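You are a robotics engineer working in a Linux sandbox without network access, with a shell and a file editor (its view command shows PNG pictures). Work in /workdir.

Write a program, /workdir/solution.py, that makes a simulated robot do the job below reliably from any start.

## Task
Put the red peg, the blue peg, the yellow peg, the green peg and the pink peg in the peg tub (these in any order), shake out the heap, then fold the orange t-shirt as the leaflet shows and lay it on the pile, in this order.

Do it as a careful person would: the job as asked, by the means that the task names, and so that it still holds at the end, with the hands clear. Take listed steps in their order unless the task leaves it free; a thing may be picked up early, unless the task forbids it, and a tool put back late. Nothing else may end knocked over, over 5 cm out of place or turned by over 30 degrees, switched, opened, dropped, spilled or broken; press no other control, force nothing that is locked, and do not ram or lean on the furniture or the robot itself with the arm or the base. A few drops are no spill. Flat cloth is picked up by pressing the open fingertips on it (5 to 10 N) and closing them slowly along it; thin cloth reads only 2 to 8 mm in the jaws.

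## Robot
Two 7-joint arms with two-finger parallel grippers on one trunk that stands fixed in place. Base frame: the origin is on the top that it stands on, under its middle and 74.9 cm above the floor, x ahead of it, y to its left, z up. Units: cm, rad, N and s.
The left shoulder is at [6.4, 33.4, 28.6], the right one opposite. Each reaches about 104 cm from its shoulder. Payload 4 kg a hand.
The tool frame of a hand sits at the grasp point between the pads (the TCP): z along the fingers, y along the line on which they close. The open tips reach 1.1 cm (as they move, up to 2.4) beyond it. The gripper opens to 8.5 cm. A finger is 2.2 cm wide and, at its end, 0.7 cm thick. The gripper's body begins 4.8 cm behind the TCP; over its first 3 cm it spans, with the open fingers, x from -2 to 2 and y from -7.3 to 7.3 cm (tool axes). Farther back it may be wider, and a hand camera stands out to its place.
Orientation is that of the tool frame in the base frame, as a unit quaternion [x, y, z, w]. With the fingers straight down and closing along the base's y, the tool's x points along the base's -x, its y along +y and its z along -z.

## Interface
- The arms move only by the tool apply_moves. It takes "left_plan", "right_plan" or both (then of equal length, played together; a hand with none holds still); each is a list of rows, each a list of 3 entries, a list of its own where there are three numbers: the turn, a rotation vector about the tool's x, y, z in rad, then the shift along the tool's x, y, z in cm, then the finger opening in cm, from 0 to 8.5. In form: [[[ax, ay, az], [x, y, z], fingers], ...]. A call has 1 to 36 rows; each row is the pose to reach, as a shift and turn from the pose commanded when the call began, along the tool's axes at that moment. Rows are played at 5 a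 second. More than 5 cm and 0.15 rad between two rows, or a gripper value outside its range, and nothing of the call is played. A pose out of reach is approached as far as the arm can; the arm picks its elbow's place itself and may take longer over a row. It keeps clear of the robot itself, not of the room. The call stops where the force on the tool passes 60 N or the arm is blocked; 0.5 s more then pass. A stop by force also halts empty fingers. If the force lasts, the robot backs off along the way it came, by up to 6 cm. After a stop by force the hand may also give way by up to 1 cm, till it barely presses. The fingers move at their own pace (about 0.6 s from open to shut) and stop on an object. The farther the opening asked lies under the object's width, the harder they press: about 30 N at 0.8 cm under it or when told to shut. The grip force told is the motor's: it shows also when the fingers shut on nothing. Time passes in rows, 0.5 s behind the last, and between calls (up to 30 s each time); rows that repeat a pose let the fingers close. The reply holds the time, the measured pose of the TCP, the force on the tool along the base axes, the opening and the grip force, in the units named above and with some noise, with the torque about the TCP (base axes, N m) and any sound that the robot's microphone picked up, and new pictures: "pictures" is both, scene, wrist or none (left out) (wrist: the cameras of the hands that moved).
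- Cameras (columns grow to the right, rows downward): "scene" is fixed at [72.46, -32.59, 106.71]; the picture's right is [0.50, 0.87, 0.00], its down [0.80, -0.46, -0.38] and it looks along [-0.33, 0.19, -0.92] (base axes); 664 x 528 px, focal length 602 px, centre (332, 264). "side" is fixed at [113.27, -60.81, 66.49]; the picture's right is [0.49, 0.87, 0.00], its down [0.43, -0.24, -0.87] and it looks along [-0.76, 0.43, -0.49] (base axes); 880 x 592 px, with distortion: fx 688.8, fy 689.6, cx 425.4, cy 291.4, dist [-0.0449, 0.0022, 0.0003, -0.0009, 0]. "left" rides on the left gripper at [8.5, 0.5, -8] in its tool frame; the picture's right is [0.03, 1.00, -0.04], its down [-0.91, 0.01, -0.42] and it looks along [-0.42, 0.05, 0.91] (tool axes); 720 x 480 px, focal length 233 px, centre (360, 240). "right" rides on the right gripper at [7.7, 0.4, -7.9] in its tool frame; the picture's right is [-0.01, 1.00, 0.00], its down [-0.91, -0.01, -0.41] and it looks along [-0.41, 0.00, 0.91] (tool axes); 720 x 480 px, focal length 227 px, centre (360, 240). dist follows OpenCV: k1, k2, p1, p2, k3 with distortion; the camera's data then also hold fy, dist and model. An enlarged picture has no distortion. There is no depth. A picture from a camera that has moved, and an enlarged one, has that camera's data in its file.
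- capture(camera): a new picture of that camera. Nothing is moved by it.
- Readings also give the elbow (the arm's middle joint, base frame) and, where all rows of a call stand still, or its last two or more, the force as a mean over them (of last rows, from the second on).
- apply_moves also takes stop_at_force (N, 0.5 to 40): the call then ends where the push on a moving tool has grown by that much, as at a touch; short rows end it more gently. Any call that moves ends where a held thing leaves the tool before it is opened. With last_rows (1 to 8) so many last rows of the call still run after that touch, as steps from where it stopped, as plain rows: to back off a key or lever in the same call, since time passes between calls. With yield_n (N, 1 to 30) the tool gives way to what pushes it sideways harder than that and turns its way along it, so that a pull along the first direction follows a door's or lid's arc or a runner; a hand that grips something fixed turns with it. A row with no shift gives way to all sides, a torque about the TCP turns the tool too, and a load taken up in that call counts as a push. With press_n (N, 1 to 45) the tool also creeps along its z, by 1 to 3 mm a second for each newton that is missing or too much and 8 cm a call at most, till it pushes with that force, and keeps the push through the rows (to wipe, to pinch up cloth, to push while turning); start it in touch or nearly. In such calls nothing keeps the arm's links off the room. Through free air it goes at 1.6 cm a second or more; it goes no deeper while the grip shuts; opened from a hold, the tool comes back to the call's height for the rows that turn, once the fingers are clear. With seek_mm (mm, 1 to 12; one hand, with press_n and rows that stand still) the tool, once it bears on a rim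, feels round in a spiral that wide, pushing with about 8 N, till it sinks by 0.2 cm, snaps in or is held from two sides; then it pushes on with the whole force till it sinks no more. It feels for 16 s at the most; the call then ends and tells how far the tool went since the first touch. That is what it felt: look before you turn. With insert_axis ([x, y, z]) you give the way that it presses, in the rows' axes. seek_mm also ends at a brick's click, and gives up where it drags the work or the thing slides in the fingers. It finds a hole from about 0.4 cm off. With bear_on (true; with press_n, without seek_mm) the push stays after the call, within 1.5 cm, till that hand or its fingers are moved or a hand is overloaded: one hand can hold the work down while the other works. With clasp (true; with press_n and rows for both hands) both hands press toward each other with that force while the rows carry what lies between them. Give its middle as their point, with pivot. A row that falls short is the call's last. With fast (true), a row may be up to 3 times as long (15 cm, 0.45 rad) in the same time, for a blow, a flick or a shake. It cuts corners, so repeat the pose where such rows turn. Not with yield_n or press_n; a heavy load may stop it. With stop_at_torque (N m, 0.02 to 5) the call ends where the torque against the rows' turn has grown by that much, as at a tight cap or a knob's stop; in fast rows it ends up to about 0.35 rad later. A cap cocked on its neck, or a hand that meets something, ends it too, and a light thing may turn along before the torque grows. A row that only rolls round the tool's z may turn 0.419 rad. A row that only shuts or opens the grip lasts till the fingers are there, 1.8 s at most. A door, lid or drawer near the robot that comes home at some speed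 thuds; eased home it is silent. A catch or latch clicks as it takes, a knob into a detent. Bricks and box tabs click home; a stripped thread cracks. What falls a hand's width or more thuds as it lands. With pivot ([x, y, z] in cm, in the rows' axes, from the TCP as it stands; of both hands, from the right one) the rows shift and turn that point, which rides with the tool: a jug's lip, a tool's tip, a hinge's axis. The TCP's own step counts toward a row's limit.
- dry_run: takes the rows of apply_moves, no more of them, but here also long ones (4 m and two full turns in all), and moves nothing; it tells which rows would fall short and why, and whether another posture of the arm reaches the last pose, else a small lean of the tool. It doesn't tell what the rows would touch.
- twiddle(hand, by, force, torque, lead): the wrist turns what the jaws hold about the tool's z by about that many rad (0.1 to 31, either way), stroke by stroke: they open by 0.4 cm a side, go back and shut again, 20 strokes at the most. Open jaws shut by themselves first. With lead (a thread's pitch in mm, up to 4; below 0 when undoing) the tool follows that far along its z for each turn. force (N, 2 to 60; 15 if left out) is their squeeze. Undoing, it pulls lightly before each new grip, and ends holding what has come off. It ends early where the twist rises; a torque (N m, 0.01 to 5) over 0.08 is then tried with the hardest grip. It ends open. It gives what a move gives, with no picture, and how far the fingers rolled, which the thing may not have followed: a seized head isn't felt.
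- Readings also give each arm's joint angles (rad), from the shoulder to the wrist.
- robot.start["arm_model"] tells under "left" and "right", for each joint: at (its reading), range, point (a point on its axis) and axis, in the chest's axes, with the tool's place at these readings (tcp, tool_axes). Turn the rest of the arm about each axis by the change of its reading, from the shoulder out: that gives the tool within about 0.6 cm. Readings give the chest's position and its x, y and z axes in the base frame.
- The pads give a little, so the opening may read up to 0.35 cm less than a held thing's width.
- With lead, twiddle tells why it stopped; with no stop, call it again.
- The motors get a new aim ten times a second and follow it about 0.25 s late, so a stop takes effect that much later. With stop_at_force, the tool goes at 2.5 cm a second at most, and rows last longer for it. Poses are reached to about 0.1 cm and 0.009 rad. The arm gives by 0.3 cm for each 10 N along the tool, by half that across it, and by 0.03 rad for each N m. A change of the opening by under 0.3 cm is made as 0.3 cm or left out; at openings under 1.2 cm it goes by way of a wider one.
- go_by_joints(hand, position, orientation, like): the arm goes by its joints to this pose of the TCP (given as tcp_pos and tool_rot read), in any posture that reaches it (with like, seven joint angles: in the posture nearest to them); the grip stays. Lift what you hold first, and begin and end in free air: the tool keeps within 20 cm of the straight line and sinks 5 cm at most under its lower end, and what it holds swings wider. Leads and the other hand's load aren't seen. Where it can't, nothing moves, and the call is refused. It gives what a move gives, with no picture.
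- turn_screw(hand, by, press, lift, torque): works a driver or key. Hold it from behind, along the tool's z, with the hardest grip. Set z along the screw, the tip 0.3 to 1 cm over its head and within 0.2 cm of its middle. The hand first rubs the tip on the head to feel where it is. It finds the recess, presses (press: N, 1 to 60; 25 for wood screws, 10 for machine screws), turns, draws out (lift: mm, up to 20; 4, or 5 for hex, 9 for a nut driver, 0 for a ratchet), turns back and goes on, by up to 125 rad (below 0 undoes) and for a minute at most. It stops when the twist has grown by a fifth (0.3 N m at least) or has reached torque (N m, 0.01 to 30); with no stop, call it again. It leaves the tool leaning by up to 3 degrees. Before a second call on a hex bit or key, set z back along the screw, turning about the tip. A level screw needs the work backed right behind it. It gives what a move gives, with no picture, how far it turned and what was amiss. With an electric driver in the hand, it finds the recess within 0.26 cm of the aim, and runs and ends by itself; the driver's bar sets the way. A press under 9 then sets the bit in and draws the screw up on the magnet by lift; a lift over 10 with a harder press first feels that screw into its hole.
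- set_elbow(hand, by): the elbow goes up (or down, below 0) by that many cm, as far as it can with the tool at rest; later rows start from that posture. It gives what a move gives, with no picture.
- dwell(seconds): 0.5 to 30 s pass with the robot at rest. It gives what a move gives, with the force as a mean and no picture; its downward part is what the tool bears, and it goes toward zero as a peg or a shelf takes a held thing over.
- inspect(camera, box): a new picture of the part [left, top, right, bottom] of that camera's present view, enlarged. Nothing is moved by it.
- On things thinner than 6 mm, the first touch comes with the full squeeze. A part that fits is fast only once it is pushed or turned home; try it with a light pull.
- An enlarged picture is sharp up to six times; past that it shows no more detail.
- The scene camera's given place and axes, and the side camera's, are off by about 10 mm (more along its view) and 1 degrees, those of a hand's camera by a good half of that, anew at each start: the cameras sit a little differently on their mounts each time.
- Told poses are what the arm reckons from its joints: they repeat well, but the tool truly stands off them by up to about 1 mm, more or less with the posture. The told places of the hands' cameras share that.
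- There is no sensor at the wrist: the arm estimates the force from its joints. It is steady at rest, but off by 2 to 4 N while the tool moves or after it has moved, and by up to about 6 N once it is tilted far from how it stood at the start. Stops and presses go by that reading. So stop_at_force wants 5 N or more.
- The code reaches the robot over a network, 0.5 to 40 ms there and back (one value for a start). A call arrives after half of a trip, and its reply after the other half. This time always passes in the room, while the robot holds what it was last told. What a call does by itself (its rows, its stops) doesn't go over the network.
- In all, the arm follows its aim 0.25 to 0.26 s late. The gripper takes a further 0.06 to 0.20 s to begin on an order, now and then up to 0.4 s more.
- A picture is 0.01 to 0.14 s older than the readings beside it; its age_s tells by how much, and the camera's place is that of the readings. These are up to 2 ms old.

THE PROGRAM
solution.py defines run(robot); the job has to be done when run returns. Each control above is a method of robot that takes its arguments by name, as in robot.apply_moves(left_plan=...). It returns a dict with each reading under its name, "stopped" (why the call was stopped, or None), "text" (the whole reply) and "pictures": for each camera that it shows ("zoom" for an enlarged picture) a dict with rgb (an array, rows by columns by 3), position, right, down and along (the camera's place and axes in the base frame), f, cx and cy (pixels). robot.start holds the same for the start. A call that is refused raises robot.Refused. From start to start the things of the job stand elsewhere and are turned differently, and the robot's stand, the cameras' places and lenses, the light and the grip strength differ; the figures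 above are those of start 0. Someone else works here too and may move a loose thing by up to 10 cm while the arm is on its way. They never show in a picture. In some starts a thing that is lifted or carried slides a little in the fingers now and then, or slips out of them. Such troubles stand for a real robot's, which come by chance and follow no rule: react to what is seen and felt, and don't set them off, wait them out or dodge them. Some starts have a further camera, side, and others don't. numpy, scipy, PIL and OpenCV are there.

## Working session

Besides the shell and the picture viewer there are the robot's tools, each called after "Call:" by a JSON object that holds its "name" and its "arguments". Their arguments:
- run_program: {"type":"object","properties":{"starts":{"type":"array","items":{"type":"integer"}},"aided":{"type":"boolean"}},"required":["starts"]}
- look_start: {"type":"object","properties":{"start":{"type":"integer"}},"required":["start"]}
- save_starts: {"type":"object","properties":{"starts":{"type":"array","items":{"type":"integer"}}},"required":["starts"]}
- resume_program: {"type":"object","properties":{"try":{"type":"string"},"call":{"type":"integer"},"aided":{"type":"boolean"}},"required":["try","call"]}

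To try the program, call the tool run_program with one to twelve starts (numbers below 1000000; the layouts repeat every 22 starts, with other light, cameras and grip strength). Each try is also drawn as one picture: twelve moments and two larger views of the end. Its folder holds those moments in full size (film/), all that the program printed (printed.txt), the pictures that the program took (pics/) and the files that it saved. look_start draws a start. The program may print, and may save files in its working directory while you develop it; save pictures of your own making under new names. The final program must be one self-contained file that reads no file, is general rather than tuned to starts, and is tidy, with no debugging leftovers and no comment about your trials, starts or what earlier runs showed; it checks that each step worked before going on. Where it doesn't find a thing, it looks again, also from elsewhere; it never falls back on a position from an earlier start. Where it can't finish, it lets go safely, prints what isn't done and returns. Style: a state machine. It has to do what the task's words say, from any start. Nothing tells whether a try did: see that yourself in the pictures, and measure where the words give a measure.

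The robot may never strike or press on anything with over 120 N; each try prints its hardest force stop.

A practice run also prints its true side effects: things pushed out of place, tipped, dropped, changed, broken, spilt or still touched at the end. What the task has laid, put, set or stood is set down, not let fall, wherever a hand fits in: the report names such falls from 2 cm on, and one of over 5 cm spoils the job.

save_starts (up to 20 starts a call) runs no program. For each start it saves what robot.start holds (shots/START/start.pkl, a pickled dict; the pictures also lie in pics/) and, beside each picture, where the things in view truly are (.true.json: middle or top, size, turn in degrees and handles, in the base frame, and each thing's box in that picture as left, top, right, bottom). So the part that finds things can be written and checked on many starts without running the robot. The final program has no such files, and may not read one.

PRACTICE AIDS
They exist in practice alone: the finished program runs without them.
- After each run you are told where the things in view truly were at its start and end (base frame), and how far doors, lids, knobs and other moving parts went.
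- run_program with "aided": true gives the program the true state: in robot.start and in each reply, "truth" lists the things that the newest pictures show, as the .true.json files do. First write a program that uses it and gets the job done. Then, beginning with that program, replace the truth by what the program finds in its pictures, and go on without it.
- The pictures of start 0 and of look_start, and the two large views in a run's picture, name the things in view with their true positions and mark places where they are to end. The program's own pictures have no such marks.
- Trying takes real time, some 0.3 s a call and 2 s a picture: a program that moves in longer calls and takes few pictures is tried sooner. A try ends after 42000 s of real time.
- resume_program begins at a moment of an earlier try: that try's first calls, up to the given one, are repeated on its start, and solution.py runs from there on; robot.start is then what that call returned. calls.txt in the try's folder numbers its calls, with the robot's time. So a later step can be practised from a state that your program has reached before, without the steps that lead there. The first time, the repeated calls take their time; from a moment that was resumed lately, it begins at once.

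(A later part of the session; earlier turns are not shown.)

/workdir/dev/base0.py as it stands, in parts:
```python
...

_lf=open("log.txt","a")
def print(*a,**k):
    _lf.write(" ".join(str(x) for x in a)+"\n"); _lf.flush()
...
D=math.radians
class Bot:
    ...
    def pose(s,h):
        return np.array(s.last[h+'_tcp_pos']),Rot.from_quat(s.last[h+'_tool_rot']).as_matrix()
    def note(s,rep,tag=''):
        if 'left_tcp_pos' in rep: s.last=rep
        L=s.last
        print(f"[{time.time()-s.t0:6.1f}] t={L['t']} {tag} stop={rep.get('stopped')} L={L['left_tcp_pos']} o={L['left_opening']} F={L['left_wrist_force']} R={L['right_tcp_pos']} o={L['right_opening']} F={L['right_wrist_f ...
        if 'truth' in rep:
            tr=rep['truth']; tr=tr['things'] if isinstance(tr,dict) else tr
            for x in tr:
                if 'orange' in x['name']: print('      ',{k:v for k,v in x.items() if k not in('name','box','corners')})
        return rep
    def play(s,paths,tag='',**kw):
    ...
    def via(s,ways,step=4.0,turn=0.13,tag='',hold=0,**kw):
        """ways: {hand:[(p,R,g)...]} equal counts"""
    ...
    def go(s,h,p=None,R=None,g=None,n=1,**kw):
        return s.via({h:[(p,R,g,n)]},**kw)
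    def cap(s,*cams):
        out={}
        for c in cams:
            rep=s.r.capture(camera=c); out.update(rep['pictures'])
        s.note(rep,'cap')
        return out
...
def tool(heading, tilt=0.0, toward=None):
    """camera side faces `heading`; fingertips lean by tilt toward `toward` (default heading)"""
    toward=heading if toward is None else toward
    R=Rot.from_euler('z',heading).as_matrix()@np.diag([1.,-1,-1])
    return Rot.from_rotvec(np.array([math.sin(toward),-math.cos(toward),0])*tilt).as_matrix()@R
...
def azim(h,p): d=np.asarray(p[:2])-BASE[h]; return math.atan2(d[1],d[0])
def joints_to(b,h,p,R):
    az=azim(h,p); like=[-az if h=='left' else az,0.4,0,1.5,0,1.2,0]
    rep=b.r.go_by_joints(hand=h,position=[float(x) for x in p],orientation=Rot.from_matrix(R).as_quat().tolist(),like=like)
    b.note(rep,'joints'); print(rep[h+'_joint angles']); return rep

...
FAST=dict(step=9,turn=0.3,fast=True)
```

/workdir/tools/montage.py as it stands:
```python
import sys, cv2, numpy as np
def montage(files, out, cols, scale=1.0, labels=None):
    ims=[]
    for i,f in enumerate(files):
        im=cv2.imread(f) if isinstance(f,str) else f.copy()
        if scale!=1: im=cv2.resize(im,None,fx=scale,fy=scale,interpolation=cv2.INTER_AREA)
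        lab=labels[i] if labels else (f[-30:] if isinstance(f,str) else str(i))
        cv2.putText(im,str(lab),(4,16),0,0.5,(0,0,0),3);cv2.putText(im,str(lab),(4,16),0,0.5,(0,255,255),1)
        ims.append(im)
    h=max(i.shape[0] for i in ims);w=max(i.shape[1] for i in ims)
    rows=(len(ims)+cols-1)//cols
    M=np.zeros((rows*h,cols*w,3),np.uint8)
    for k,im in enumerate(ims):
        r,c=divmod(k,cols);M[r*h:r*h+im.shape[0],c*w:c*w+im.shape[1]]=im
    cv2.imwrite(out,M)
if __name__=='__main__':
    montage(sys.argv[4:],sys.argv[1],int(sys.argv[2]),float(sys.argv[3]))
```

View /workdir/view/a.png

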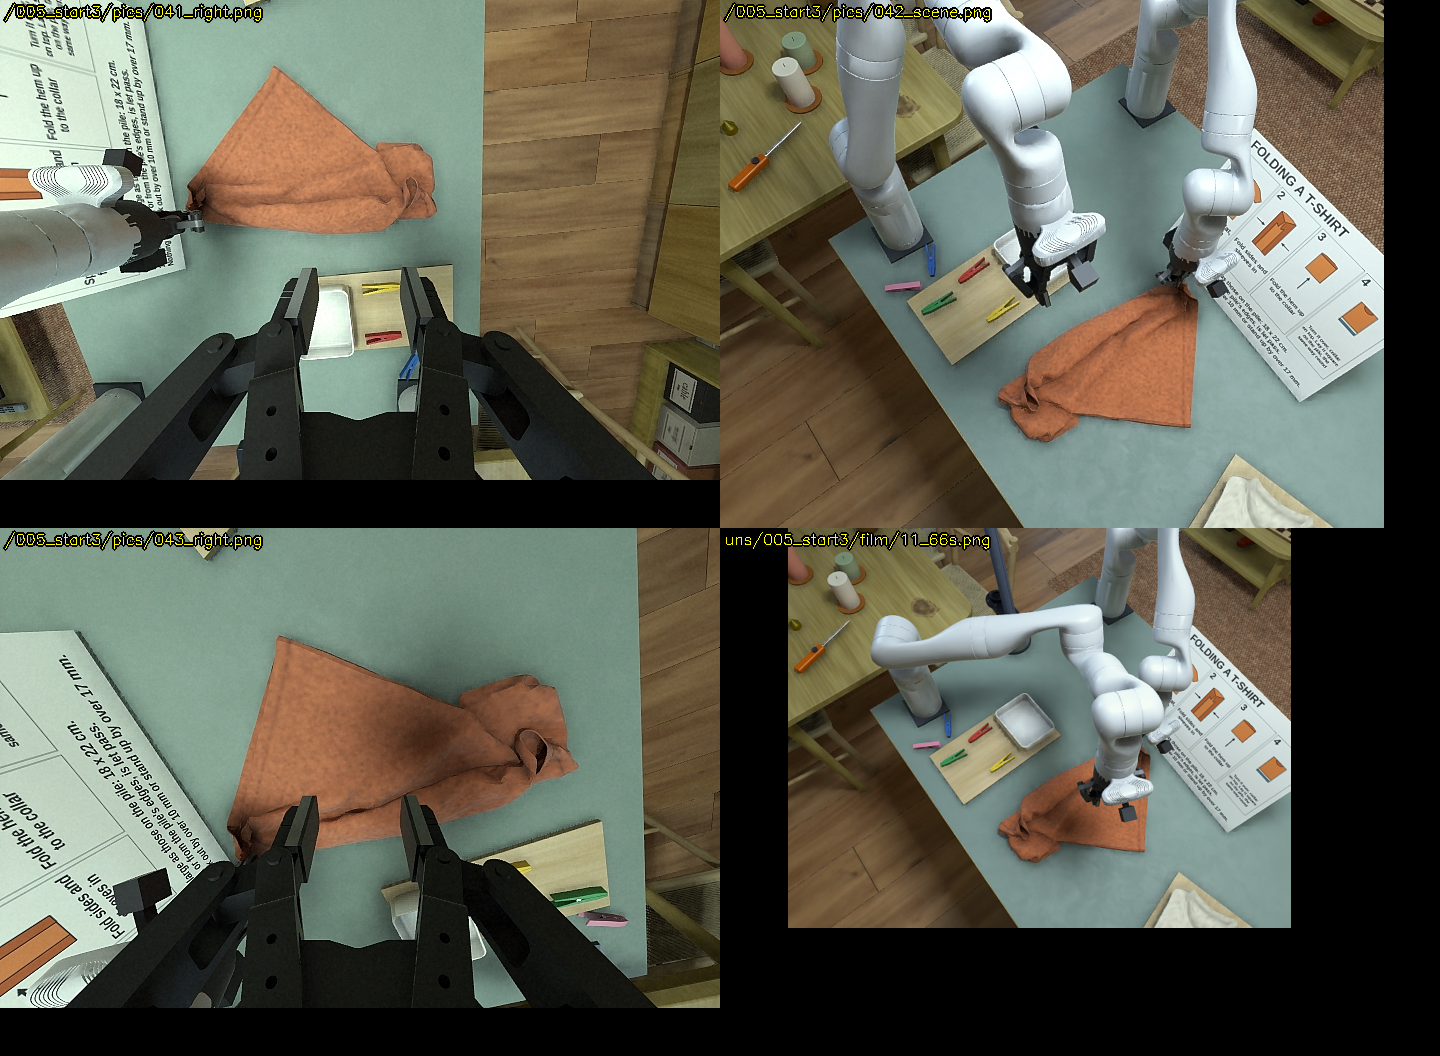

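```bash
cd /workdir; python3 - <<'E'
s=open('dev/base0.py').read()
s=s.replace("        if 'truth' in rep:\n","        print('      qL',L['left_joint angles'],L['left_elbow'],'qR',L['right_joint angles'],L['right_elbow'])\n        extra=[l for l in rep['text'].split('\\n') if not l.startswith(('t:','left_','right_','chest'))]\n        if extra: print('      TXT',' / '.join(extra)[:600])\n        if 'truth' in rep:\n",1)
open('dev/base0.py','w').write(s)
E
cat > dev/e4.py <<'E'
def run(robot):
    import os
    sid=int(os.getcwd().split('start')[-1])
    b=Bot(robot)
    joints_to(b,'left',[38,25,45],tool(azim('left',[38,25]),D(20)))
    joints_to(b,'right',[50,-20,30],tool(azim('right',[50,-20]),0))
    if sid==0:
        for i in range(3):
            b.go('right',[60,-10,20],tool(D(20)),tag='a'); b.go('right',[40,-40,20],tool(D(-80)),tag='b'); b.go('right',[48,-10,72],tool(D(30),D(70)),tag='c',**FAST)
        b.note(robot.dwell(seconds=3),'dwell')
        b.go('right',[60,-10,20],tool(D(20)),tag='a')
        b.note(robot.set_elbow(hand='right',by=20),'elbow')
        b.go('right',[60,-10,20],tool(D(110)),tag='roll'); b.go('right',[60,-10,20],tool(D(20)),tag='roll');b.go('right',[60,-10,20],tool(D(-100)),tag='roll')
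        b.note(robot.set_elbow(hand='right',by=-10),'elbow')
        b.go('right',[60,-20,20],tool(D(-100)),tag='x');b.go('right',[60,-10,20],tool(D(-100)),tag='x')
        b.cap('side','scene')
    if sid==3:
        b.go('left',[48,0,30],tool(0))
        for d in (26,22,18,15,12,9):
            b.go('right',[48,-d,30],tool(0),tag=f'gap{d}')
        b.cap('side')
        b.via({'left':[([48,0,30],None,0)],'right':[([48,-30,30],None,0)]})
        b.via({'left':[([48,0,30],tool(D(90)),0)],'right':[([48,-30,30],tool(D(-90)),0)]})
        for d in (26,22,18,15,12,9):
            b.go('right',[48,-d,30],None,tag=f'gap{d}')
        b.cap('side')
        b.via({'left':[([75,0,30],tool(D(90),D(20),0),0)],'right':[([75,-18,30],tool(D(-90),D(20),0),0)]})
        b.cap('side')
    if sid==9:
        for x,t in ((75,0),(80,15),(85,30),(90,40),(95,50),(100,60),(104,75),(108,85)):
            b.go('right',[x,-25,10],tool(D(5),D(t)),tag=f'far{x}')
        b.cap('side')
        b.go('right',[50,-30,30],tool(0))
        for p in ([30,-30,15],[22,-30,12],[18,-25,12],[15,-20,12],[10,-14,12],[16,-36,12]):
            b.go('right',p,tool(azim('right',p)),tag=f'near{p}')
        b.cap('side')
    if sid==13:
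        b.go('right',[60,-30,20],tool(0))
        for g in (4.5,0,8.5,3,0,1.5,0): b.play({'right':[(*b.pose('right'),g)]},tag=f'grip{g}')
        p,R=b.pose('right'); b.play({'right':[(p+[0,0,.1*i],R,g) for i,g in enumerate((3,3,3,3,0,0,0))]},tag='gm')
        b.go('right',[60,-30,5],None); b.go('right',[60,-30,1],None,stop_at_force=6,tag='touch'); b.note(robot.dwell(seconds=0.5),'dw')
        for k in range(4):
            p,R=b.pose('right'); b.play({'right':[([p[0],p[1],p[2]-.15],R,0)]*3},tag='deeper'); print(b.last['right_mean force'])
        b.go('right',[60,-30,20],None)
        b.go('right',[60,-30,70],tool(0,D(70)),step=14,turn=.4,fast=True,tag='fast up')
        p,R=b.pose('right')
        b.play({'right':[(p-[0,0,z],R,0) for z in (14,28,14,0,14,28,14,0)]},fast=True,tag='shake')
        b.play({'right':[(p-[0,0,z],R,0) for z in (14,0,14,0,14,0,14,0)]},fast=True,tag='shake')
        b.play({'right':[(p,R@Rot.from_rotvec([0,z,0]).as_matrix(),0) for z in (-.44,0,-.44,0,-.44,0,-.44,0)]},fast=True,tag='shake')
        rep=robot.inspect(camera='right',box=[270,180,450,300]); print({k:(v if k!='rgb' else v.shape) for k,v in rep['pictures']['zoom'].items()})
        rep=robot.inspect(camera='right',box=[180,0,540,300]); print({k:(v if k!='rgb' else v.shape) for k,v in rep['pictures']['zoom'].items()})
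        rep=robot.inspect(camera='scene',box=[200,200,500,500]); print({k:(v if k!='rgb' else v.shape) for k,v in rep['pictures']['zoom'].items()}); b.note(rep)
        print(robot.dry_run(right_plan=[[[0,0,0],[0,0,10],0]],left_plan=[[[0,0,0],[0,0,10],0]]))
E
cat dev/base0.py dev/e4.py > solution.py
```

```text
(no output)
```

Call:
{"name": "run_program", "arguments": {"starts": [0,3,9,13]}}

```text
start 0: the program ran to its end; ended at 70 s after 22 calls; force stops 0; side effects: none; picture: runs/007_start0/film.png
truly, at the start (base frame, cm): red peg middle [23.7, -23.7, 0.6], turned 100.0 degrees; peg tub inside top [27.8, -11.7, 0.4], turned 6.0 degrees; blue peg middle [15.6, -24.2, -0.3], turned -77.0 degrees; yellow peg middle [34.5, -22.8, 0.6], turned 97.0 degrees; green peg middle [16.5, -35.7, -0.3], turned 150.0 degrees; pink peg middle [33.1, -36.8, 0.6], turned 125.0 degrees; orange t-shirt middle [62.1, -2.2, 2.3], its own corners (two of the hem, then the upper outer ends) [[66.6, -8.8, -0.7], [62.1, -3.0, -0.7], [68.0, 7.1, -0.8], [58.3, -10.8, -0.8]], the middle of its top edge [59.8, 6.2, -0.4], 21% lying open; peg tub middle [27.8, -11.7, 1.8], turned 6.0 degrees; folding leaflet middle [51.6, 24.7, 12.4], turned 7.0 degrees; peg board middle [28.9, -21.6, -0.4], turned 6.0 degrees
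truly, at the end (base frame, cm): red peg middle [23.7, -23.7, 0.6], turned 100.0 degrees; peg tub inside top [27.8, -11.7, 0.4], turned 6.0 degrees; blue peg middle [15.6, -24.2, -0.3], turned -77.0 degrees; yellow peg middle [34.5, -22.8, 0.6], turned 97.0 degrees; green peg middle [16.5, -35.7, -0.3], turned 150.0 degrees; pink peg middle [33.1, -36.8, 0.6], turned 125.0 degrees; orange t-shirt middle [62.1, -2.2, 2.3], its own corners (two of the hem, then the upper outer ends) [[66.6, -8.8, -0.7], [62.1, -3.0, -0.7], [68.0, 7.1, -0.8], [58.3, -10.8, -0.8]], the middle of its top edge [59.8, 6.2, -0.4], 21% lying open; folding leaflet middle [51.6, 24.7, 12.4], turned 7.0 degrees; peg tub middle [27.8, -11.7, 1.8], turned 6.0 degrees; folded cream t-shirt middle [94.9, -11.2, 3.1], turned 21.0 degrees; peg board middle [28.9, -21.6, -0.4], turned 6.0 degrees; folded blue t-shirt middle [95.1, -11.0, 1.0], turned 18.0 degrees; pile board middle [95.4, -11.2, -0.4], turned 19.0 degrees

start 3: the program ran to its end; ended at 41 s after 21 calls; force stops 0; side effects: none; picture: runs/007_start3/film.png
truly, at the start (base frame, cm): red peg middle [23.1, -24.8, 0.9], turned 99.0 degrees; peg tub inside top [27.5, -12.9, 0.7], turned 5.0 degrees; blue peg middle [15.6, -30.9, 0.0], turned 156.0 degrees; yellow peg middle [33.9, -24.1, 0.9], turned 96.0 degrees; green peg middle [25.8, -34.3, 0.9], turned 89.0 degrees; pink peg middle [18.1, -38.7, 0.2], turned 62.0 degrees; orange t-shirt middle [59.0, -1.0, 2.6], its own corners (two of the hem, then the upper outer ends) [[59.5, -8.9, -0.4], [58.6, -1.7, -0.4], [68.8, 4.0, -0.5], [51.3, -6.5, -0.5]], the middle of its top edge [61.2, 7.4, -0.1], 21% lying open; folding leaflet middle [59.0,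 23.3, 12.7], turned 0.0 degrees; peg tub middle [27.5, -12.9, 2.1], turned 5.0 degrees
truly, at the end (base frame, cm): red peg middle [23.1, -24.8, 0.9], turned 99.0 degrees; peg tub inside top [27.5, -12.9, 0.7], turned 5.0 degrees; blue peg middle [15.6, -30.9, 0.0], turned 156.0 degrees; yellow peg middle [33.9, -24.1, 0.9], turned 96.0 degrees; green peg middle [25.8, -34.3, 0.9], turned 89.0 degrees; pink peg middle [18.1, -38.7, 0.2], turned 62.0 degrees; orange t-shirt middle [59.0, -1.0, 2.6], its own corners (two of the hem, then the upper outer ends) [[59.5, -8.9, -0.4], [58.6, -1.7, -0.4], [68.8, 4.0, -0.5], [51.3, -6.5, -0.5]], the middle of its top edge [61.2, 7.4, -0.1], 21% lying open; folded cream t-shirt middle [93.9, -11.9, 3.4], turned 19.0 degrees; folded blue t-shirt middle [94.1, -11.7, 1.3], turned 17.0 degrees; folding leaflet middle [59.0, 23.3, 12.7], turned 0.0 degrees; pile board middle [94.4, -11.9, -0.1], turned 18.0 degrees

start 9: the program ran to its end; ended at 36 s after 19 calls; force stops 0; side effects: none; picture: runs/007_start9/film.png
truly, at the start (base frame, cm): red peg middle [18.4, -21.3, 0.9], turned 95.0 degrees; peg tub inside top [23.5, -9.7, 0.7], turned 1.0 degrees; blue peg middle [23.8, -20.9, 0.9], turned 89.0 degrees; yellow peg middle [8.2, -12.1, 0.0], turned -116.0 degrees; green peg middle [9.9, -23.0, 0.0], turned 136.0 degrees; pink peg middle [27.4, -30.6, 0.9], turned 98.0 degrees; orange t-shirt middle [54.4, 3.8, 2.6], its own corners (two of the hem, then the upper outer ends) [[56.3, -3.9, -0.4], [54.1, 3.1, -0.4], [63.2, 10.5, -0.5], [47.8, -3.0, -0.5]], the middle of its top edge [55.1, 12.5, -0.1], 20% lying open; peg tub middle [23.5, -9.7, 2.1], turned 1.0 degrees; folding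 leaflet middle [47.9, 28.4, 12.7], turned 2.0 degrees; peg board middle [23.8, -19.7, -0.1], turned 1.0 degrees
truly, at the end (base frame, cm): red peg middle [18.4, -21.3, 0.9], turned 95.0 degrees; peg tub inside top [23.5, -9.7, 0.7], turned 1.0 degrees; blue peg middle [23.8, -20.9, 0.9], turned 89.0 degrees; yellow peg middle [8.2, -12.1, 0.0], turned -116.0 degrees; green peg middle [9.9, -23.0, 0.0], turned 136.0 degrees; pink peg middle [27.4, -30.6, 0.9], turned 98.0 degrees; orange t-shirt middle [54.4, 3.8, 2.6], its own corners (two of the hem, then the upper outer ends) [[56.3, -3.9, -0.4], [54.1, 3.1, -0.4], [63.2, 10.5, -0.5], [47.8, -3.0, -0.5]], the middle of its top edge [55.1, 12.5, -0.1], 20% lying open; peg board middle [23.8, -19.7, -0.1], turned 1.0 degrees; peg tub middle [23.5, -9.7, 2.1], turned 1.0 degrees; folding leaflet middle [47.9, 28.4, 12.7], turned 2.0 degrees

start 13: the program ran to its end; ended at 69 s after 27 calls; force stops 0; side effects: none; picture: runs/007_start13/film.png
truly, at the start (base frame, cm): red peg middle [19.2, -19.5, 1.4], turned 93.0 degrees; peg tub inside top [24.8, -8.1, 1.2], turned -1.0 degrees; blue peg middle [24.6, -19.3, 1.4], turned 87.0 degrees; yellow peg middle [30.0, -20.0, 1.4], turned 90.0 degrees; green peg middle [10.7, -22.5, 0.5], turned -122.0 degrees; pink peg middle [26.4, -32.7, 1.4], turned 157.0 degrees; orange t-shirt middle [53.9, -0.2, 3.1], its own corners (two of the hem, then the upper outer ends) [[55.0, -8.0, 0.0], [53.6, -0.9, 0.0], [63.3, 5.6, 0.0], [46.6, -6.2, 0.0]], the middle of its top edge [55.4, 8.4, 0.4], 21% lying open; folding leaflet middle [51.3, 25.2, 13.2], turned 2.0 degrees; peg board middle [24.6, -18.1, 0.4], turned -1.0 degrees; peg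 tub middle [24.8, -8.1, 2.6], turned -1.0 degrees
truly, at the end (base frame, cm): red peg middle [19.2, -19.5, 1.4], turned 93.0 degrees; peg tub inside top [24.8, -8.1, 1.2], turned -1.0 degrees; blue peg middle [24.6, -19.3, 1.4], turned 87.0 degrees; yellow peg middle [30.0, -20.0, 1.4], turned 90.0 degrees; green peg middle [10.7, -22.5, 0.5], turned -122.0 degrees; pink peg middle [26.4, -32.7, 1.4], turned 157.0 degrees; orange t-shirt middle [53.9, -0.2, 3.1], its own corners (two of the hem, then the upper outer ends) [[55.0, -8.0, 0.0], [53.6, -0.9, 0.0], [63.3, 5.6, 0.0], [46.6, -6.2, 0.0]], the middle of its top edge [55.4, 8.4, 0.4], 21% lying open; folding leaflet middle [51.3, 25.2, 13.2], turned 2.0 degrees
```

```bash
cd /workdir; cat > tools/lg.py <<'E'
import sys,re
txt=open(sys.argv[1]).read()
hand=sys.argv[2] if len(sys.argv)>2 else 'R'
txt=re.sub(r'\n      qL',' qL',txt)
for l in txt.split('\n'):
    if l.startswith('[') and 't=' in l:
        if hand=='R': l=re.sub(r' L=.*? R=',' R=',l); l=re.sub(r'qL.*qR','q',l)
        l=l.replace('stop=None','').replace(', ',',')
    if 'TXT' in l: l=re.sub(r"(left|right) joints allow a turn about the tool's z of: \[.*?\]( / )?",'',l)
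    if l.strip() in('TXT',''): continue
    print(l[:420])
E
for s in 0 3 9 13; do echo == $s; python3 tools/lg.py runs/007_start$s/log.txt | tail -n +4; done
```

```text
== 0
[0.264, 0.374, -0.028, 1.417, 0.01, 1.356, -0.01]
[  13.4] t=17.2 a  R=[59.98,-9.89,20.12] o=8.51 F=[0.6,-2.3,0.9] q [0.382,0.74,-0.045,1.112,0.033,1.286,-0.066] [32.48,-23.01,59.71]
[  16.6] t=21.3 b  R=[40.07,-39.98,19.98] o=8.51 F=[0.1,0.1,1.8] q [0.152,0.232,0.435,1.99,-0.12,0.944,-1.049] [15.88,-32.1,69.5]
[  18.7] t=23.7 c  R=[48.18,-9.79,71.92] o=8.51 F=[2.3,0.2,1.6] q [0.986,-0.257,0.309,1.382,0.257,0.792,-0.159] [0.7,-42.1,69.3]
[  21.8] t=27.8 a  R=[59.82,-9.93,20.1] o=8.51 F=[1.2,-0.5,0.3] q [0.651,0.768,0.525,1.127,-0.368,1.333,0.18] [29.81,-15.69,58.6]
[  24.7] t=31.4 b  R=[39.9,-39.96,20.04] o=8.51 F=[0.9,1.9,1.1] q [0.667,0.363,1.141,2.004,-0.386,1.025,-0.738] [18.68,-24.08,67.7]
[  27.8] t=35.5 c  R=[47.89,-9.97,71.88] o=8.51 F=[1.0,0.4,2.4] q [1.655,-0.377,0.592,1.396,0.78,0.944,-0.51] [7.92,-48.08,67.83]
[  31.2] t=39.8 a  R=[60.06,-9.98,20.18] o=8.51 F=[0.4,-0.6,-1.4] q [3.06,-0.956,2.032,1.133,0.829,1.482,-0.52] [40.0,-34.29,53.3]
[  34.1] t=43.8 b  R=[39.97,-39.99,20.05] o=8.51 F=[-0.4,0.8,1.1] q [2.121,-0.33,2.178,2.004,0.328,0.972,-1.504] [14.19,-43.36,68.61]
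[  36.7] t=47.1 c  R=[48.07,-10.07,72.06] o=8.51 F=[3.0,-0.6,0.4] q [2.843,0.286,2.789,1.375,-0.628,0.92,0.494] [-5.02,-27.79,68.92]
[  39.0] t=50.6 dwell  R=[48.14,-10.0,71.91] o=8.51 F=[2.3,-0.1,1.4] q [2.845,0.288,2.789,1.384,-0.635,0.911,0.496] [-5.12,-27.79,68.89]
[  41.8] t=54.1 a  R=[60.28,-10.09,20.06] o=8.51 F=[-0.6,-1.2,2.4] q [3.06,-0.965,2.025,1.124,0.838,1.489,-0.522] [40.31,-34.3,53.01]
[  42.4] t=54.9 elbow  R=[60.27,-10.12,20.08] o=8.51 F=[-0.6,-1.3,2.5] q [3.06,-0.962,2.026,1.129,0.836,1.485,-0.524] [40.2,-34.4,53.09]
      TXT right hand out of reach, approached as far as the arm can: row 1
[  44.6] t=58.0 roll  R=[60.0,-10.0,19.99] o=8.51 F=[0.3,1.1,2.3] q [3.019,-1.091,1.742,1.133,1.068,1.63,0.944] [42.9,-36.21,48.59]
[  47.3] t=61.9 roll  R=[59.96,-10.01,19.94] o=8.51 F=[1.1,-1.0,1.6] q [3.054,-0.974,2.004,1.127,0.846,1.501,-0.531] [40.5,-34.49,52.71]
[  50.0] t=65.8 roll  R=[59.99,-10.02,20.01] o=8.51 F=[-1.2,0.5,-0.7] q [3.06,-0.958,2.028,1.138,0.834,1.484,-2.625] [40.1,-34.3,53.2]
[  51.3] t=67.7 elbow  R=[59.98,-10.0,19.98] o=8.51 F=[0.3,0.7,3.3] q [3.021,-1.241,1.449,1.138,1.319,1.813,-2.815] [45.51,-36.69,42.8]
[  52.1] t=68.8 x  R=[59.94,-19.97,20.12] o=8.51 F=[0.6,0.9,1.7] q [2.779,-1.171,1.517,1.285,1.197,1.724,-2.707] [42.41,-45.6,45.51]
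[  53.0] t=69.9 x  R=[60.06,-10.05,19.87] o=8.51 F=[-0.5,-2.2,-0.6] q [3.018,-1.182,1.569,1.129,1.216,1.738,-2.78] [44.51,-36.6,45.11]
[  54.5] t=69.9 cap  R=[60.06,-10.05,19.87] o=8.51 F=[-0.5,-2.2,-0.6] q [3.018,-1.182,1.569,1.129,1.216,1.738,-2.78] [44.51,-36.6,45.11]
      TXT taken
== 3
[0.258, 0.37, -0.04, 1.422, 0.017, 1.349, -0.012]
[  14.6] t=18.2   R=[50.0,-20.04,30.0] o=8.53 F=[-0.7,-1.6,0.6] q [0.258,0.37,-0.04,1.422,0.017,1.349,-0.012] [20.83,-29.59,67.8]
[  15.5] t=19.3 gap26  R=[47.93,-26.0,30.01] o=8.53 F=[-0.3,0.1,-0.2] q [0.187,0.286,0.035,1.539,-0.012,1.311,-0.15] [17.79,-31.3,68.9]
[  16.3] t=20.2 gap22  R=[48.09,-21.89,29.95] o=8.53 F=[-0.3,0.5,-0.4] q [0.265,0.319,0.012,1.496,-0.002,1.333,-0.251] [18.9,-30.0,68.5]
[  16.8] t=21.0 gap18  R=[48.04,-18.11,29.99] o=8.53 F=[-1.1,-0.6,1.1] q [0.332,0.34,-0.007,1.463,0.0,1.339,-0.337] [19.49,-28.9,68.19]
[  17.6] t=21.7 gap15  R=[47.97,-14.99,30.06] o=8.53 F=[0.7,-0.6,0.0] q [0.387,0.365,-0.021,1.426,0.005,1.351,-0.405] [20.1,-27.8,67.92]
[  18.3] t=22.4 gap12  R=[48.29,-13.28,29.95] o=8.19 F=[-0.2,-22.3,0.1] q [0.44,0.384,0.014,1.401,-0.009,1.349,-0.447] [20.51,-26.82,67.61]
[  19.0] t=23.1 gap9  R=[48.43,-12.59,29.92] o=8.09 F=[1.9,-30.7,-0.6] q [0.447,0.391,0.01,1.393,-0.014,1.347,-0.454] [20.7,-26.61,67.5]
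      TXT right hand out of reach, approached as far as the arm can: row 1 (row 1: the arm would meet the other arm; short by 0.9 cm and 0.0 rad) / 
[  20.0] t=23.1 cap  R=[48.43,-12.59,29.92] o=8.09 F=[1.9,-30.7,-0.6] q [0.447,0.391,0.01,1.393,-0.014,1.347,-0.454] [20.7,-26.61,67.5]
      TXT taken
[  22.1] t=25.5   R=[47.89,-28.13,30.33] o=0.0 F=[0.2,0.9,-0.2] q [0.169,0.279,0.079,1.541,-0.023,1.321,-0.089] [17.59,-31.61,69.0]
[  25.8] t=29.4   R=[47.96,-29.96,30.05] o=0.0 F=[0.7,-0.1,0.5] q [0.328,0.284,0.346,1.555,-0.096,1.319,-1.541] [17.59,-29.72,68.9]
[  26.7] t=30.1 gap26  R=[48.01,-26.08,29.99] o=0.0 F=[0.2,-1.4,0.4] q [0.4,0.295,0.321,1.539,-0.091,1.321,-1.639] [17.7,-28.7,68.8]
[  27.6] t=31.0 gap22  R=[48.05,-21.93,30.05] o=0.0 F=[-0.3,-0.1,0.2] q [0.471,0.316,0.297,1.51,-0.089,1.332,-1.735] [18.11,-27.5,68.49]
[  28.3] t=31.7 gap18  R=[47.99,-18.05,29.92] o=0.0 F=[0.0,-0.1,0.0] q [0.536,0.342,0.278,1.473,-0.089,1.34,-1.822] [18.59,-26.19,68.19]
[  29.0] t=32.5 gap15  R=[47.98,-14.98,30.0] o=0.0 F=[-0.2,-0.3,1.0] q [0.585,0.367,0.264,1.433,-0.093,1.356,-1.887] [18.99,-25.02,67.81]
[  29.7] t=33.2 gap12  R=[48.02,-12.01,30.1] o=0.0 F=[0.0,-1.1,0.3] q [0.628,0.396,0.253,1.386,-0.094,1.374,-1.944] [19.6,-23.8,67.29]
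[  33.7] t=37.6 gap9  R=[48.1,-10.31,29.98] o=0.0 F=[0.7,-5.7,0.4] q [-0.171,0.845,-1.503,1.326,0.846,1.677,-2.744] [36.41,-39.4,57.01]
      TXT right hand out of reach, approached as far as the arm can: row 1 (row 1: the arm would meet the other arm; short by 1.0 cm and 0.0 rad) / 
[  34.7] t=37.6 cap  R=[48.1,-10.31,29.98] o=0.0 F=[0.7,-5.7,0.4] q [-0.171,0.845,-1.503,1.326,0.846,1.677,-2.744] [36.41,-39.4,57.01]
      TXT taken
[  37.6] t=40.7   R=[74.91,-17.63,30.13] o=0.0 F=[-0.7,0.7,0.1] q [-0.082,0.988,-1.257,0.789,1.175,1.506,-2.225] [40.59,-36.79,52.3]
[  38.5] t=40.7 cap  R=[74.91,-17.63,30.13] o=0.0 F=[-0.7,0.7,0.1] q [-0.082,0.988,-1.257,0.789,1.175,1.506,-2.225] [40.59,-36.79,52.3]
      TXT taken
== 9
[0.269, 0.374, -0.026, 1.415, 0.01, 1.356, -0.009]
[  14.1] t=17.7 far75  R=[75.1,-24.94,10.13] o=8.52 F=[-0.2,-0.1,-0.1] q [0.124,1.148,0.044,0.574,-0.045,1.415,-0.01] [44.2,-28.78,45.8]
[  14.9] t=18.6 far80  R=[80.0,-24.94,9.98] o=8.52 F=[-1.0,-0.4,0.5] q [0.127,1.049,0.045,0.836,-0.037,0.995,-0.007] [42.31,-28.92,49.59]
[  15.8] t=19.7 far85  R=[85.0,-25.08,10.02] o=8.52 F=[-1.5,-0.1,-1.7] q [0.113,1.018,0.033,1.007,-0.04,0.599,0.01] [41.6,-29.5,50.7]
[  16.5] t=20.6 far90  R=[89.98,-24.94,9.88] o=8.52 F=[-2.0,-0.6,0.6] q [0.105,1.07,0.026,1.002,-0.044,0.372,0.021] [42.8,-29.6,48.7]
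[  17.5] t=21.6 far95  R=[95.01,-25.04,10.13] o=8.52 F=[-0.7,0.0,-1.0] q [0.094,1.15,0.014,0.941,-0.042,0.18,0.035] [44.31,-29.91,45.69]
[  18.2] t=22.5 far100  R=[100.02,-25.03,10.07] o=8.52 F=[-2.2,-0.5,0.5] q [0.08,1.271,-0.007,0.82,-0.035,0.0,0.047] [46.09,-30.31,41.01]
[  19.0] t=23.6 far104  R=[104.02,-24.99,9.83] o=8.52 F=[-1.7,-1.2,-0.2] q [0.054,1.436,-0.073,0.689,0.019,-0.295,0.054] [47.7,-31.29,34.21]
[  19.8] t=24.6 far108  R=[107.92,-24.89,10.12] o=8.52 F=[-1.3,-1.5,1.1] q [0.068,1.702,-0.079,0.204,0.073,-0.244,0.009] [47.7,-30.69,23.09]
[  20.7] t=24.6 cap  R=[107.92,-24.89,10.12] o=8.52 F=[-1.3,-1.5,1.1] q [0.068,1.702,-0.079,0.204,0.073,-0.244,0.009] [47.7,-30.69,23.09]
      TXT taken
[  24.2] t=28.9   R=[49.97,-30.08,29.89] o=8.52 F=[-0.6,0.5,1.1] q [0.197,0.319,0.183,1.503,-0.056,1.314,-0.009] [19.2,-30.9,68.5]
[  26.0] t=31.0 near[30,-30,15]  R=[29.88,-29.95,15.12] o=8.52 F=[-0.7,-0.4,1.1] q [0.225,0.099,0.119,2.358,-0.024,0.688,0.035] [10.3,-32.6,70.39]
[  27.3] t=32.7 near[22,-30,12]  R=[24.37,-29.98,12.97] o=8.52 F=[-1.1,0.1,0.6] q [0.012,0.058,-0.152,2.527,0.021,0.565,-0.017] [8.27,-33.5,70.58]
      TXT right hand out of reach, approached as far as the arm can: row 3 (row 3: joint 4 at its end (1 is at the shoulder); short by 2.5 cm and 0.017 rad) / 
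[  28.1] t=33.6 near[18,-25,12]  R=[24.1,-29.72,12.95] o=8.52 F=[-1.1,-0.9,-0.1] q [-0.206,0.065,-0.398,2.529,0.051,0.56,-0.047] [8.3,-34.11,70.6]
      TXT right hand out of reach, approached as far as the arm can: row 1 (row 1: joint 4 at its end (1 is at the shoulder); short by 1.7 cm and 0.087 rad) / 
[  28.8] t=34.6 near[15,-20,12]  R=[23.81,-29.39,12.92] o=8.52 F=[-0.9,-1.1,-0.5] q [-0.405,0.075,-0.627,2.529,0.086,0.56,-0.084] [8.27,-34.72,70.6]
      TXT right hand out of reach, approached as far as the arm can: row 1 (row 1: joint 4 at its end (1 is at the shoulder); short by 1.8 cm and 0.105 rad) / 
[  29.8] t=35.5 near[10,-14,12]  R=[23.54,-29.07,12.92] o=8.52 F=[-1.2,-0.8,0.3] q [-0.609,0.094,-0.866,2.529,0.138,0.562,-0.138] [8.41,-35.59,70.5]
      TXT right hand out of reach, approached as far as the arm can: row 1 (row 1: joint 4 at its end (1 is at the shoulder); short by 1.9 cm and 0.105 rad) / 
[  30.3] t=36.2 near[16,-36,12]  R=[23.41,-29.13,12.9] o=8.52 F=[-1.5,-1.3,0.3] q [-0.712,0.106,-0.976,2.531,0.169,0.565,-0.18] [8.49,-36.2,70.5]
      TXT right hand out of reach, approached as far as the arm can: row 1 (row 1: joint 4 at its end (1 is at the shoulder); short by 2.0 cm and 0.105 rad) / 
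[  31.3] t=36.2 cap  R=[23.41,-29.13,12.9] o=8.52 F=[-1.5,-1.3,0.3] q [-0.712,0.106,-0.976,2.531,0.169,0.565,-0.18] [8.49,-36.2,70.5]
      TXT taken
== 13
[0.279, 0.37, -0.005, 1.421, 0.0, 1.351, 0.005]
[  13.2] t=17.8   R=[59.99,-30.0,20.09] o=8.52 F=[-0.1,-1.0,-0.9] q [0.103,0.63,0.087,1.314,-0.054,1.201,-0.01] [30.81,-31.02,62.49]
[  14.5] t=19.7 grip4.5  R=[59.94,-30.08,19.98] o=4.52 F=[-0.1,-0.6,-0.9] q [0.101,0.63,0.087,1.319,-0.054,1.196,-0.009] [30.81,-31.02,62.49]
[  15.5] t=20.8 grip0  R=[59.94,-30.08,19.99] o=0.0 F=[-0.1,-0.5,-1.0] q [0.101,0.63,0.087,1.319,-0.056,1.196,-0.009] [30.81,-31.02,62.49]
[  16.7] t=22.1 grip8.5  R=[59.94,-30.08,19.98] o=8.52 F=[-0.2,-0.5,-0.9] q [0.101,0.63,0.087,1.319,-0.056,1.196,-0.009] [30.81,-31.02,62.49]
[  17.5] t=23.3 grip3  R=[59.94,-30.08,19.97] o=3.04 F=[-0.1,-0.6,-0.9] q [0.101,0.63,0.087,1.319,-0.056,1.196,-0.009] [30.81,-31.02,62.49]
[  18.5] t=24.4 grip0  R=[59.94,-30.08,19.97] o=0.0 F=[-0.1,-0.6,-0.9] q [0.101,0.63,0.087,1.319,-0.056,1.196,-0.009] [30.81,-31.02,62.49]
[  19.2] t=25.4 grip1.5  R=[59.94,-30.08,19.96] o=1.48 F=[-0.1,-0.5,-0.9] q [0.101,0.63,0.087,1.319,-0.056,1.196,-0.009] [30.81,-31.02,62.49]
[  20.1] t=26.3 grip0  R=[59.94,-30.08,19.96] o=0.0 F=[-0.1,-0.6,-0.9] q [0.101,0.63,0.087,1.319,-0.056,1.196,-0.009] [30.81,-31.02,62.49]
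[  22.2] t=28.6 gm  R=[59.97,-30.01,20.67] o=0.0 F=[0.5,0.9,-1.1] q [0.103,0.625,0.089,1.306,-0.054,1.215,-0.01] [30.61,-31.0,62.72]
[  23.6] t=30.0   R=[60.11,-30.04,5.02] o=0.0 F=[1.2,1.5,0.3] q [0.094,0.826,0.072,1.482,-0.07,0.838,0.003] [36.91,-30.6,57.1]
[  25.6] t=32.0 touch stop=stopped in row 2 (right hand): the force on the tool changed by as much as was asked; the commanded pose now lies on the row's line,as far along as the tool got R=[59.96,-30.06,2.28] o=0.0 F=[-1.3,0.0,1.7] q [0.091,0.869,0.068,1.501,-0.073,0.777,0.007] [38.11,-30.6,55.69]
      TXT stopped in row 2 (right hand): the force on the tool changed by as much as was asked; the commanded pose now lies on the row's line, as far along as the tool got
t: 32.0
left_tcp_pos: [38.02, 24.97, 44.99]
left_tool_rot: [0.978, -0.119, 0.173, 0.019]
left_wrist_force: [0.6, 0.4, 1.7]
left_moment: [-0.14, 0.07, -0.09]
left_opening: 8.52
left_grasp_force: 0.1
left_joint angles: [0.223, -0.209, -0.016, 1.642, -0.002, 1.358, 0.003]
left_elbow: [-2.41, 35.49, 69.69]
right_tcp_pos: [59.96, -30.06, 2.28]
right_tool_rot: [1.0, 0.001, -0.001, 0.0]
right_wrist_force: [-1.3, 0.0, 1.7]
right_moment: [-0.13, -0.06, -0.04]
right_opening: 0.0
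right_grasp_force: 31.6
right_joint angles: [0.091, 0.869, 0.068, 1.501, -0.073, 0.777, 0.007]
right_elbow: [38.11, -30.6, 55.
[  26.8] t=33.0 dw  R=[59.98,-30.06,2.28] o=0.0 F=[-0.9,-0.1,1.3] q [0.091,0.869,0.068,1.501,-0.073,0.777,0.007] [38.11,-30.6,55.69]
[  27.9] t=34.1 deeper  R=[59.98,-30.06,2.28] o=0.0 F=[-1.6,-0.2,3.4] q [0.091,0.869,0.068,1.501,-0.073,0.777,0.007] [38.11,-30.6,55.69]
[-1.62, -0.12, 3.22]
[  29.1] t=35.3 deeper  R=[59.97,-30.06,2.28] o=0.0 F=[-3.1,-0.1,7.0] q [0.091,0.867,0.068,1.503,-0.073,0.775,0.007] [38.11,-30.6,55.69]
[-3.1, -0.21, 6.98]
[  30.3] t=36.4 deeper  R=[59.97,-30.06,2.28] o=0.0 F=[-3.7,-0.3,8.8] q [0.091,0.869,0.068,1.503,-0.073,0.775,0.007] [38.11,-30.6,55.69]
[-3.77, -0.29, 8.74]
[  31.5] t=37.6 deeper  R=[59.97,-30.06,2.28] o=0.0 F=[-5.2,-0.5,12.4] q [0.091,0.869,0.068,1.501,-0.073,0.775,0.007] [38.11,-30.6,55.69]
[-5.2, -0.37, 12.37]
[  33.5] t=39.3   R=[59.91,-30.01,19.44] o=0.0 F=[-0.9,0.4,0.0] q [0.098,0.635,0.079,1.33,-0.051,1.18,-0.014] [30.9,-31.09,62.39]
[  35.7] t=41.5 fast up  R=[60.03,-30.0,69.73] o=0.0 F=[-1.0,4.3,0.3] q [0.173,-0.113,0.042,1.363,0.208,0.681,-0.201] [1.4,-34.3,70.41]
[  49.2] t=54.6 shake  R=[59.95,-29.94,69.98] o=0.0 F=[0.6,4.3,2.2] q [-0.185,-0.11,-0.25,1.351,0.086,0.677,-0.117] [1.19,-32.72,70.41]
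[  53.7] t=59.2 shake  R=[59.98,-30.01,69.76] o=0.0 F=[-0.7,4.1,1.8] q [-0.129,-0.108,-0.206,1.353,0.11,0.681,-0.129] [1.3,-32.9,70.4]
[  62.6] t=68.5 shake  R=[60.02,-30.05,69.71] o=0.0 F=[1.2,5.9,1.5] q [-0.234,-0.112,-0.29,1.361,0.077,0.663,-0.106] [1.12,-32.41,70.42]
{'position': array([ 55.68, -30.54,  79.63]), 'right': array([ 0.028 , -0.9992,  0.0285]), 'down': array([-0.7571, -0.0398, -0.6521]), 'along': array([ 0.6528, -0.0034, -0.7575]), 'f': 893.1, 'cx': 360.0, 'cy': 240.0, 'age_s': 0.107, 'rgb': (480, 720, 3)}
{'position': array([ 55.68, -30.54,  79.63]), 'right': array([ 0.028 , -0.9992,  0.0285]), 'down': array([-0.7571, -0.0398, -0.652 ]), 'along': array([ 0.6527, -0.0033, -0.7576]), 'f': 357.2, 'cx': 360.0, 'cy': 384.0, 'age_s': 0.114, 'rgb': (480, 720, 3)}
{'position': array([ 66.12, -26.61, 107.39]), 'right': array([0.6313, 0.7755, 0.    ]), 'down': array([ 0.7353, -0.5985, -0.3181]), 'along': array([-0.2467,  0.2008, -0.9481]), 'f': 1276.6, 'cx': 300.3, 'cy': 112.6, 'age_s': 0.107, 'rgb': (528, 664, 3)}
[  64.7] t=68.5   R=[60.02,-30.05,69.71] o=0.0 F=[1.2,5.9,1.5] q [-0.234,-0.112,-0.29,1.361,0.077,0.663,-0.106] [1.12,-32.41,70.42]
      TXT 1.76 times; it has an f, cx and cy of its own
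{'stopped': None, 'text': 'every row is in reach', 'every row is in reach': '', 'pictures': {}}
```

```bash
cd /workdir; cat > /tmp/k.py <<'E'
import pickle,numpy as np,math,sys,time
exec(open('dev/base0.py').read().replace('_lf=open("log.txt","a")','_lf=sys.stdout'))
s=pickle.load(open('shots/0/start.pkl','rb')); m=s['arm_model']['right']
at=np.array(m['at']);pt=np.array(m['point'])+[0,0,28.58];ax=np.array(m['axis']);ax/=np.linalg.norm(ax,axis=1)[:,None];tcp=np.array(m['tcp'])+[0,0,28.58];TA=np.array(m['tool_axes']).T
def fk(q):
    R=np.eye(3);t=np.zeros(3);P=[];A=[]
    Rs=Rot.from_rotvec(ax*(q-at)[:,None]).as_matrix()
    for i in range(7):
        P.append(R@pt[i]+t);A.append(R@ax[i]); t=t+R@(pt[i]-Rs[i]@pt[i]); R=R@Rs[i]
    return R@tcp+t,R@TA,np.array(P),np.array(A)
def go(q,p,R,W,step=4,turn=.13):
    p0,R0,_,_=fk(q); rv=Rot.from_matrix(R0.T@R).as_rotvec(); n=max(math.ceil(np.linalg.norm(p-p0)/step),math.ceil(np.linalg.norm(rv)/turn),1)
    for k in range(1,n+1):
        pk=p0+(p-p0)*k/n;Rk=R0@Rot.from_rotvec(rv*k/n).as_matrix()
        for it in range(3):
            c,C,P,A=fk(q); e=np.r_[(pk-c)/100,Rot.from_matrix(Rk@C.T).as_rotvec()*.3]
            J=np.vstack([np.cross(A,c-P).T/100,A.T*.3])
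            q=q+W*(J.T@np.linalg.solve((J*W)@J.T+1e-5*np.eye(6),e))
    return q
data=[([60,-10,20],tool(D(20)),[0.382,0.74,-0.045,1.112,0.033,1.286,-0.066]),([40,-40,20],tool(D(-80)),[0.152,0.232,0.435,1.99,-0.12,0.944,-1.049]),([48,-10,72],tool(D(30),D(70)),[0.986,-0.257,0.309,1.382,0.257,0.792,-0.159]),
([60,-10,20],tool(D(20)),[0.651,0.768,0.525,1.127,-0.368,1.333,0.18]),([40,-40,20],tool(D(-80)),[0.667,0.363,1.141,2.004,-0.386,1.025,-0.738]),([48,-10,72],tool(D(30),D(70)),[1.655,-0.377,0.592,1.396,0.78,0.944,-0.51]),([60,-10,20],tool(D(20)),[3.06,-0.956,2.032,1.133,0.829,1.482,-0.52])]
q=np.array([0.264, 0.374, -0.028, 1.417, 0.01, 1.356, -0.01]); t=time.time()
for p,R,qq in data:
    r=go(q,np.array(p,float),R,np.ones(7)); print(r.round(2),qq,(fk(np.array(qq))[0]-p).round(2),fk(np.array(qq))[2][3].round(1)); q=np.array(qq)
print(time.time()-t)
print(fk(np.zeros(7))[2].round(2),fk(np.zeros(7))[3].round(3),fk(np.zeros(7))[:2])
E
python3 /tmp/k.py; python3 tools/montage.py view/a.png 2 1 $(ls runs/007_start3/pics/*side.png | tail -3) $(ls runs/007_start9/pics/*side.png | tail -2|head -1)
```

```text
[ 0.38  0.74 -0.04  1.1   0.03  1.29 -0.07] [0.382, 0.74, -0.045, 1.112, 0.033, 1.286, -0.066] [-0.09  0.11  0.04] [ 32.5 -22.9  59.7]
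[ 0.16  0.23  0.44  1.99 -0.12  0.94 -1.05] [0.152, 0.232, 0.435, 1.99, -0.12, 0.944, -1.049] [ 0.06 -0.01  0.02] [ 15.9 -32.1  69.5]
[ 0.98 -0.26  0.31  1.38  0.25  0.79 -0.16] [0.986, -0.257, 0.309, 1.382, 0.257, 0.792, -0.159] [ 0.19  0.19 -0.04] [  0.7 -42.1  69.3]
[ 0.66  0.78  0.55  1.12 -0.39  1.34  0.2 ] [0.651, 0.768, 0.525, 1.127, -0.368, 1.333, 0.18] [-0.17  0.09  0.1 ] [ 29.8 -15.6  58.6]
[ 0.66  0.36  1.14  2.01 -0.38  1.01 -0.74] [0.667, 0.363, 1.141, 2.004, -0.386, 1.025, -0.738] [-0.18  0.13  0.  ] [ 18.7 -24.1  67.7]
[ 1.74 -0.4   0.62  1.39  0.85  0.98 -0.55] [1.655, -0.377, 0.592, 1.396, 0.78, 0.944, -0.51] [-0.07 -0.   -0.1 ] [  7.9 -48.   67.8]
[ 3.12 -0.88  2.25  1.13  0.65  1.4  -0.42] [3.06, -0.956, 2.032, 1.133, 0.829, 1.482, -0.52] [ 0.12 -0.08  0.17] [ 40.  -34.3  53.3]
0.046509742736816406
[[  6.   -33.    15.75]
 [  6.   -33.54  28.58]
 [  6.   -34.17  49.62]
 [  6.   -33.53  70.66]
 [  6.   -32.9   91.5 ]
 [  6.   -32.89 102.09]
 [  6.   -32.87 118.84]] [[ 0.  0.  1.]
 [-0.  1.  0.]
 [-0.  0. -1.]
 [-0.  1. -0.]
 [ 0.  0. -1.]
 [-0.  1.  0.]
 [ 0.  0. -1.]] (array([  6.0044742 , -32.88192789, 133.04102363]), array([[-1.00000026e+00,  7.14670221e-05, -6.61243047e-05],
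       [-7.15245929e-05, -1.00000008e+00, -3.71450154e-05],
       [-6.61669663e-05, -3.69002860e-05,  1.00000018e+00]]))
```

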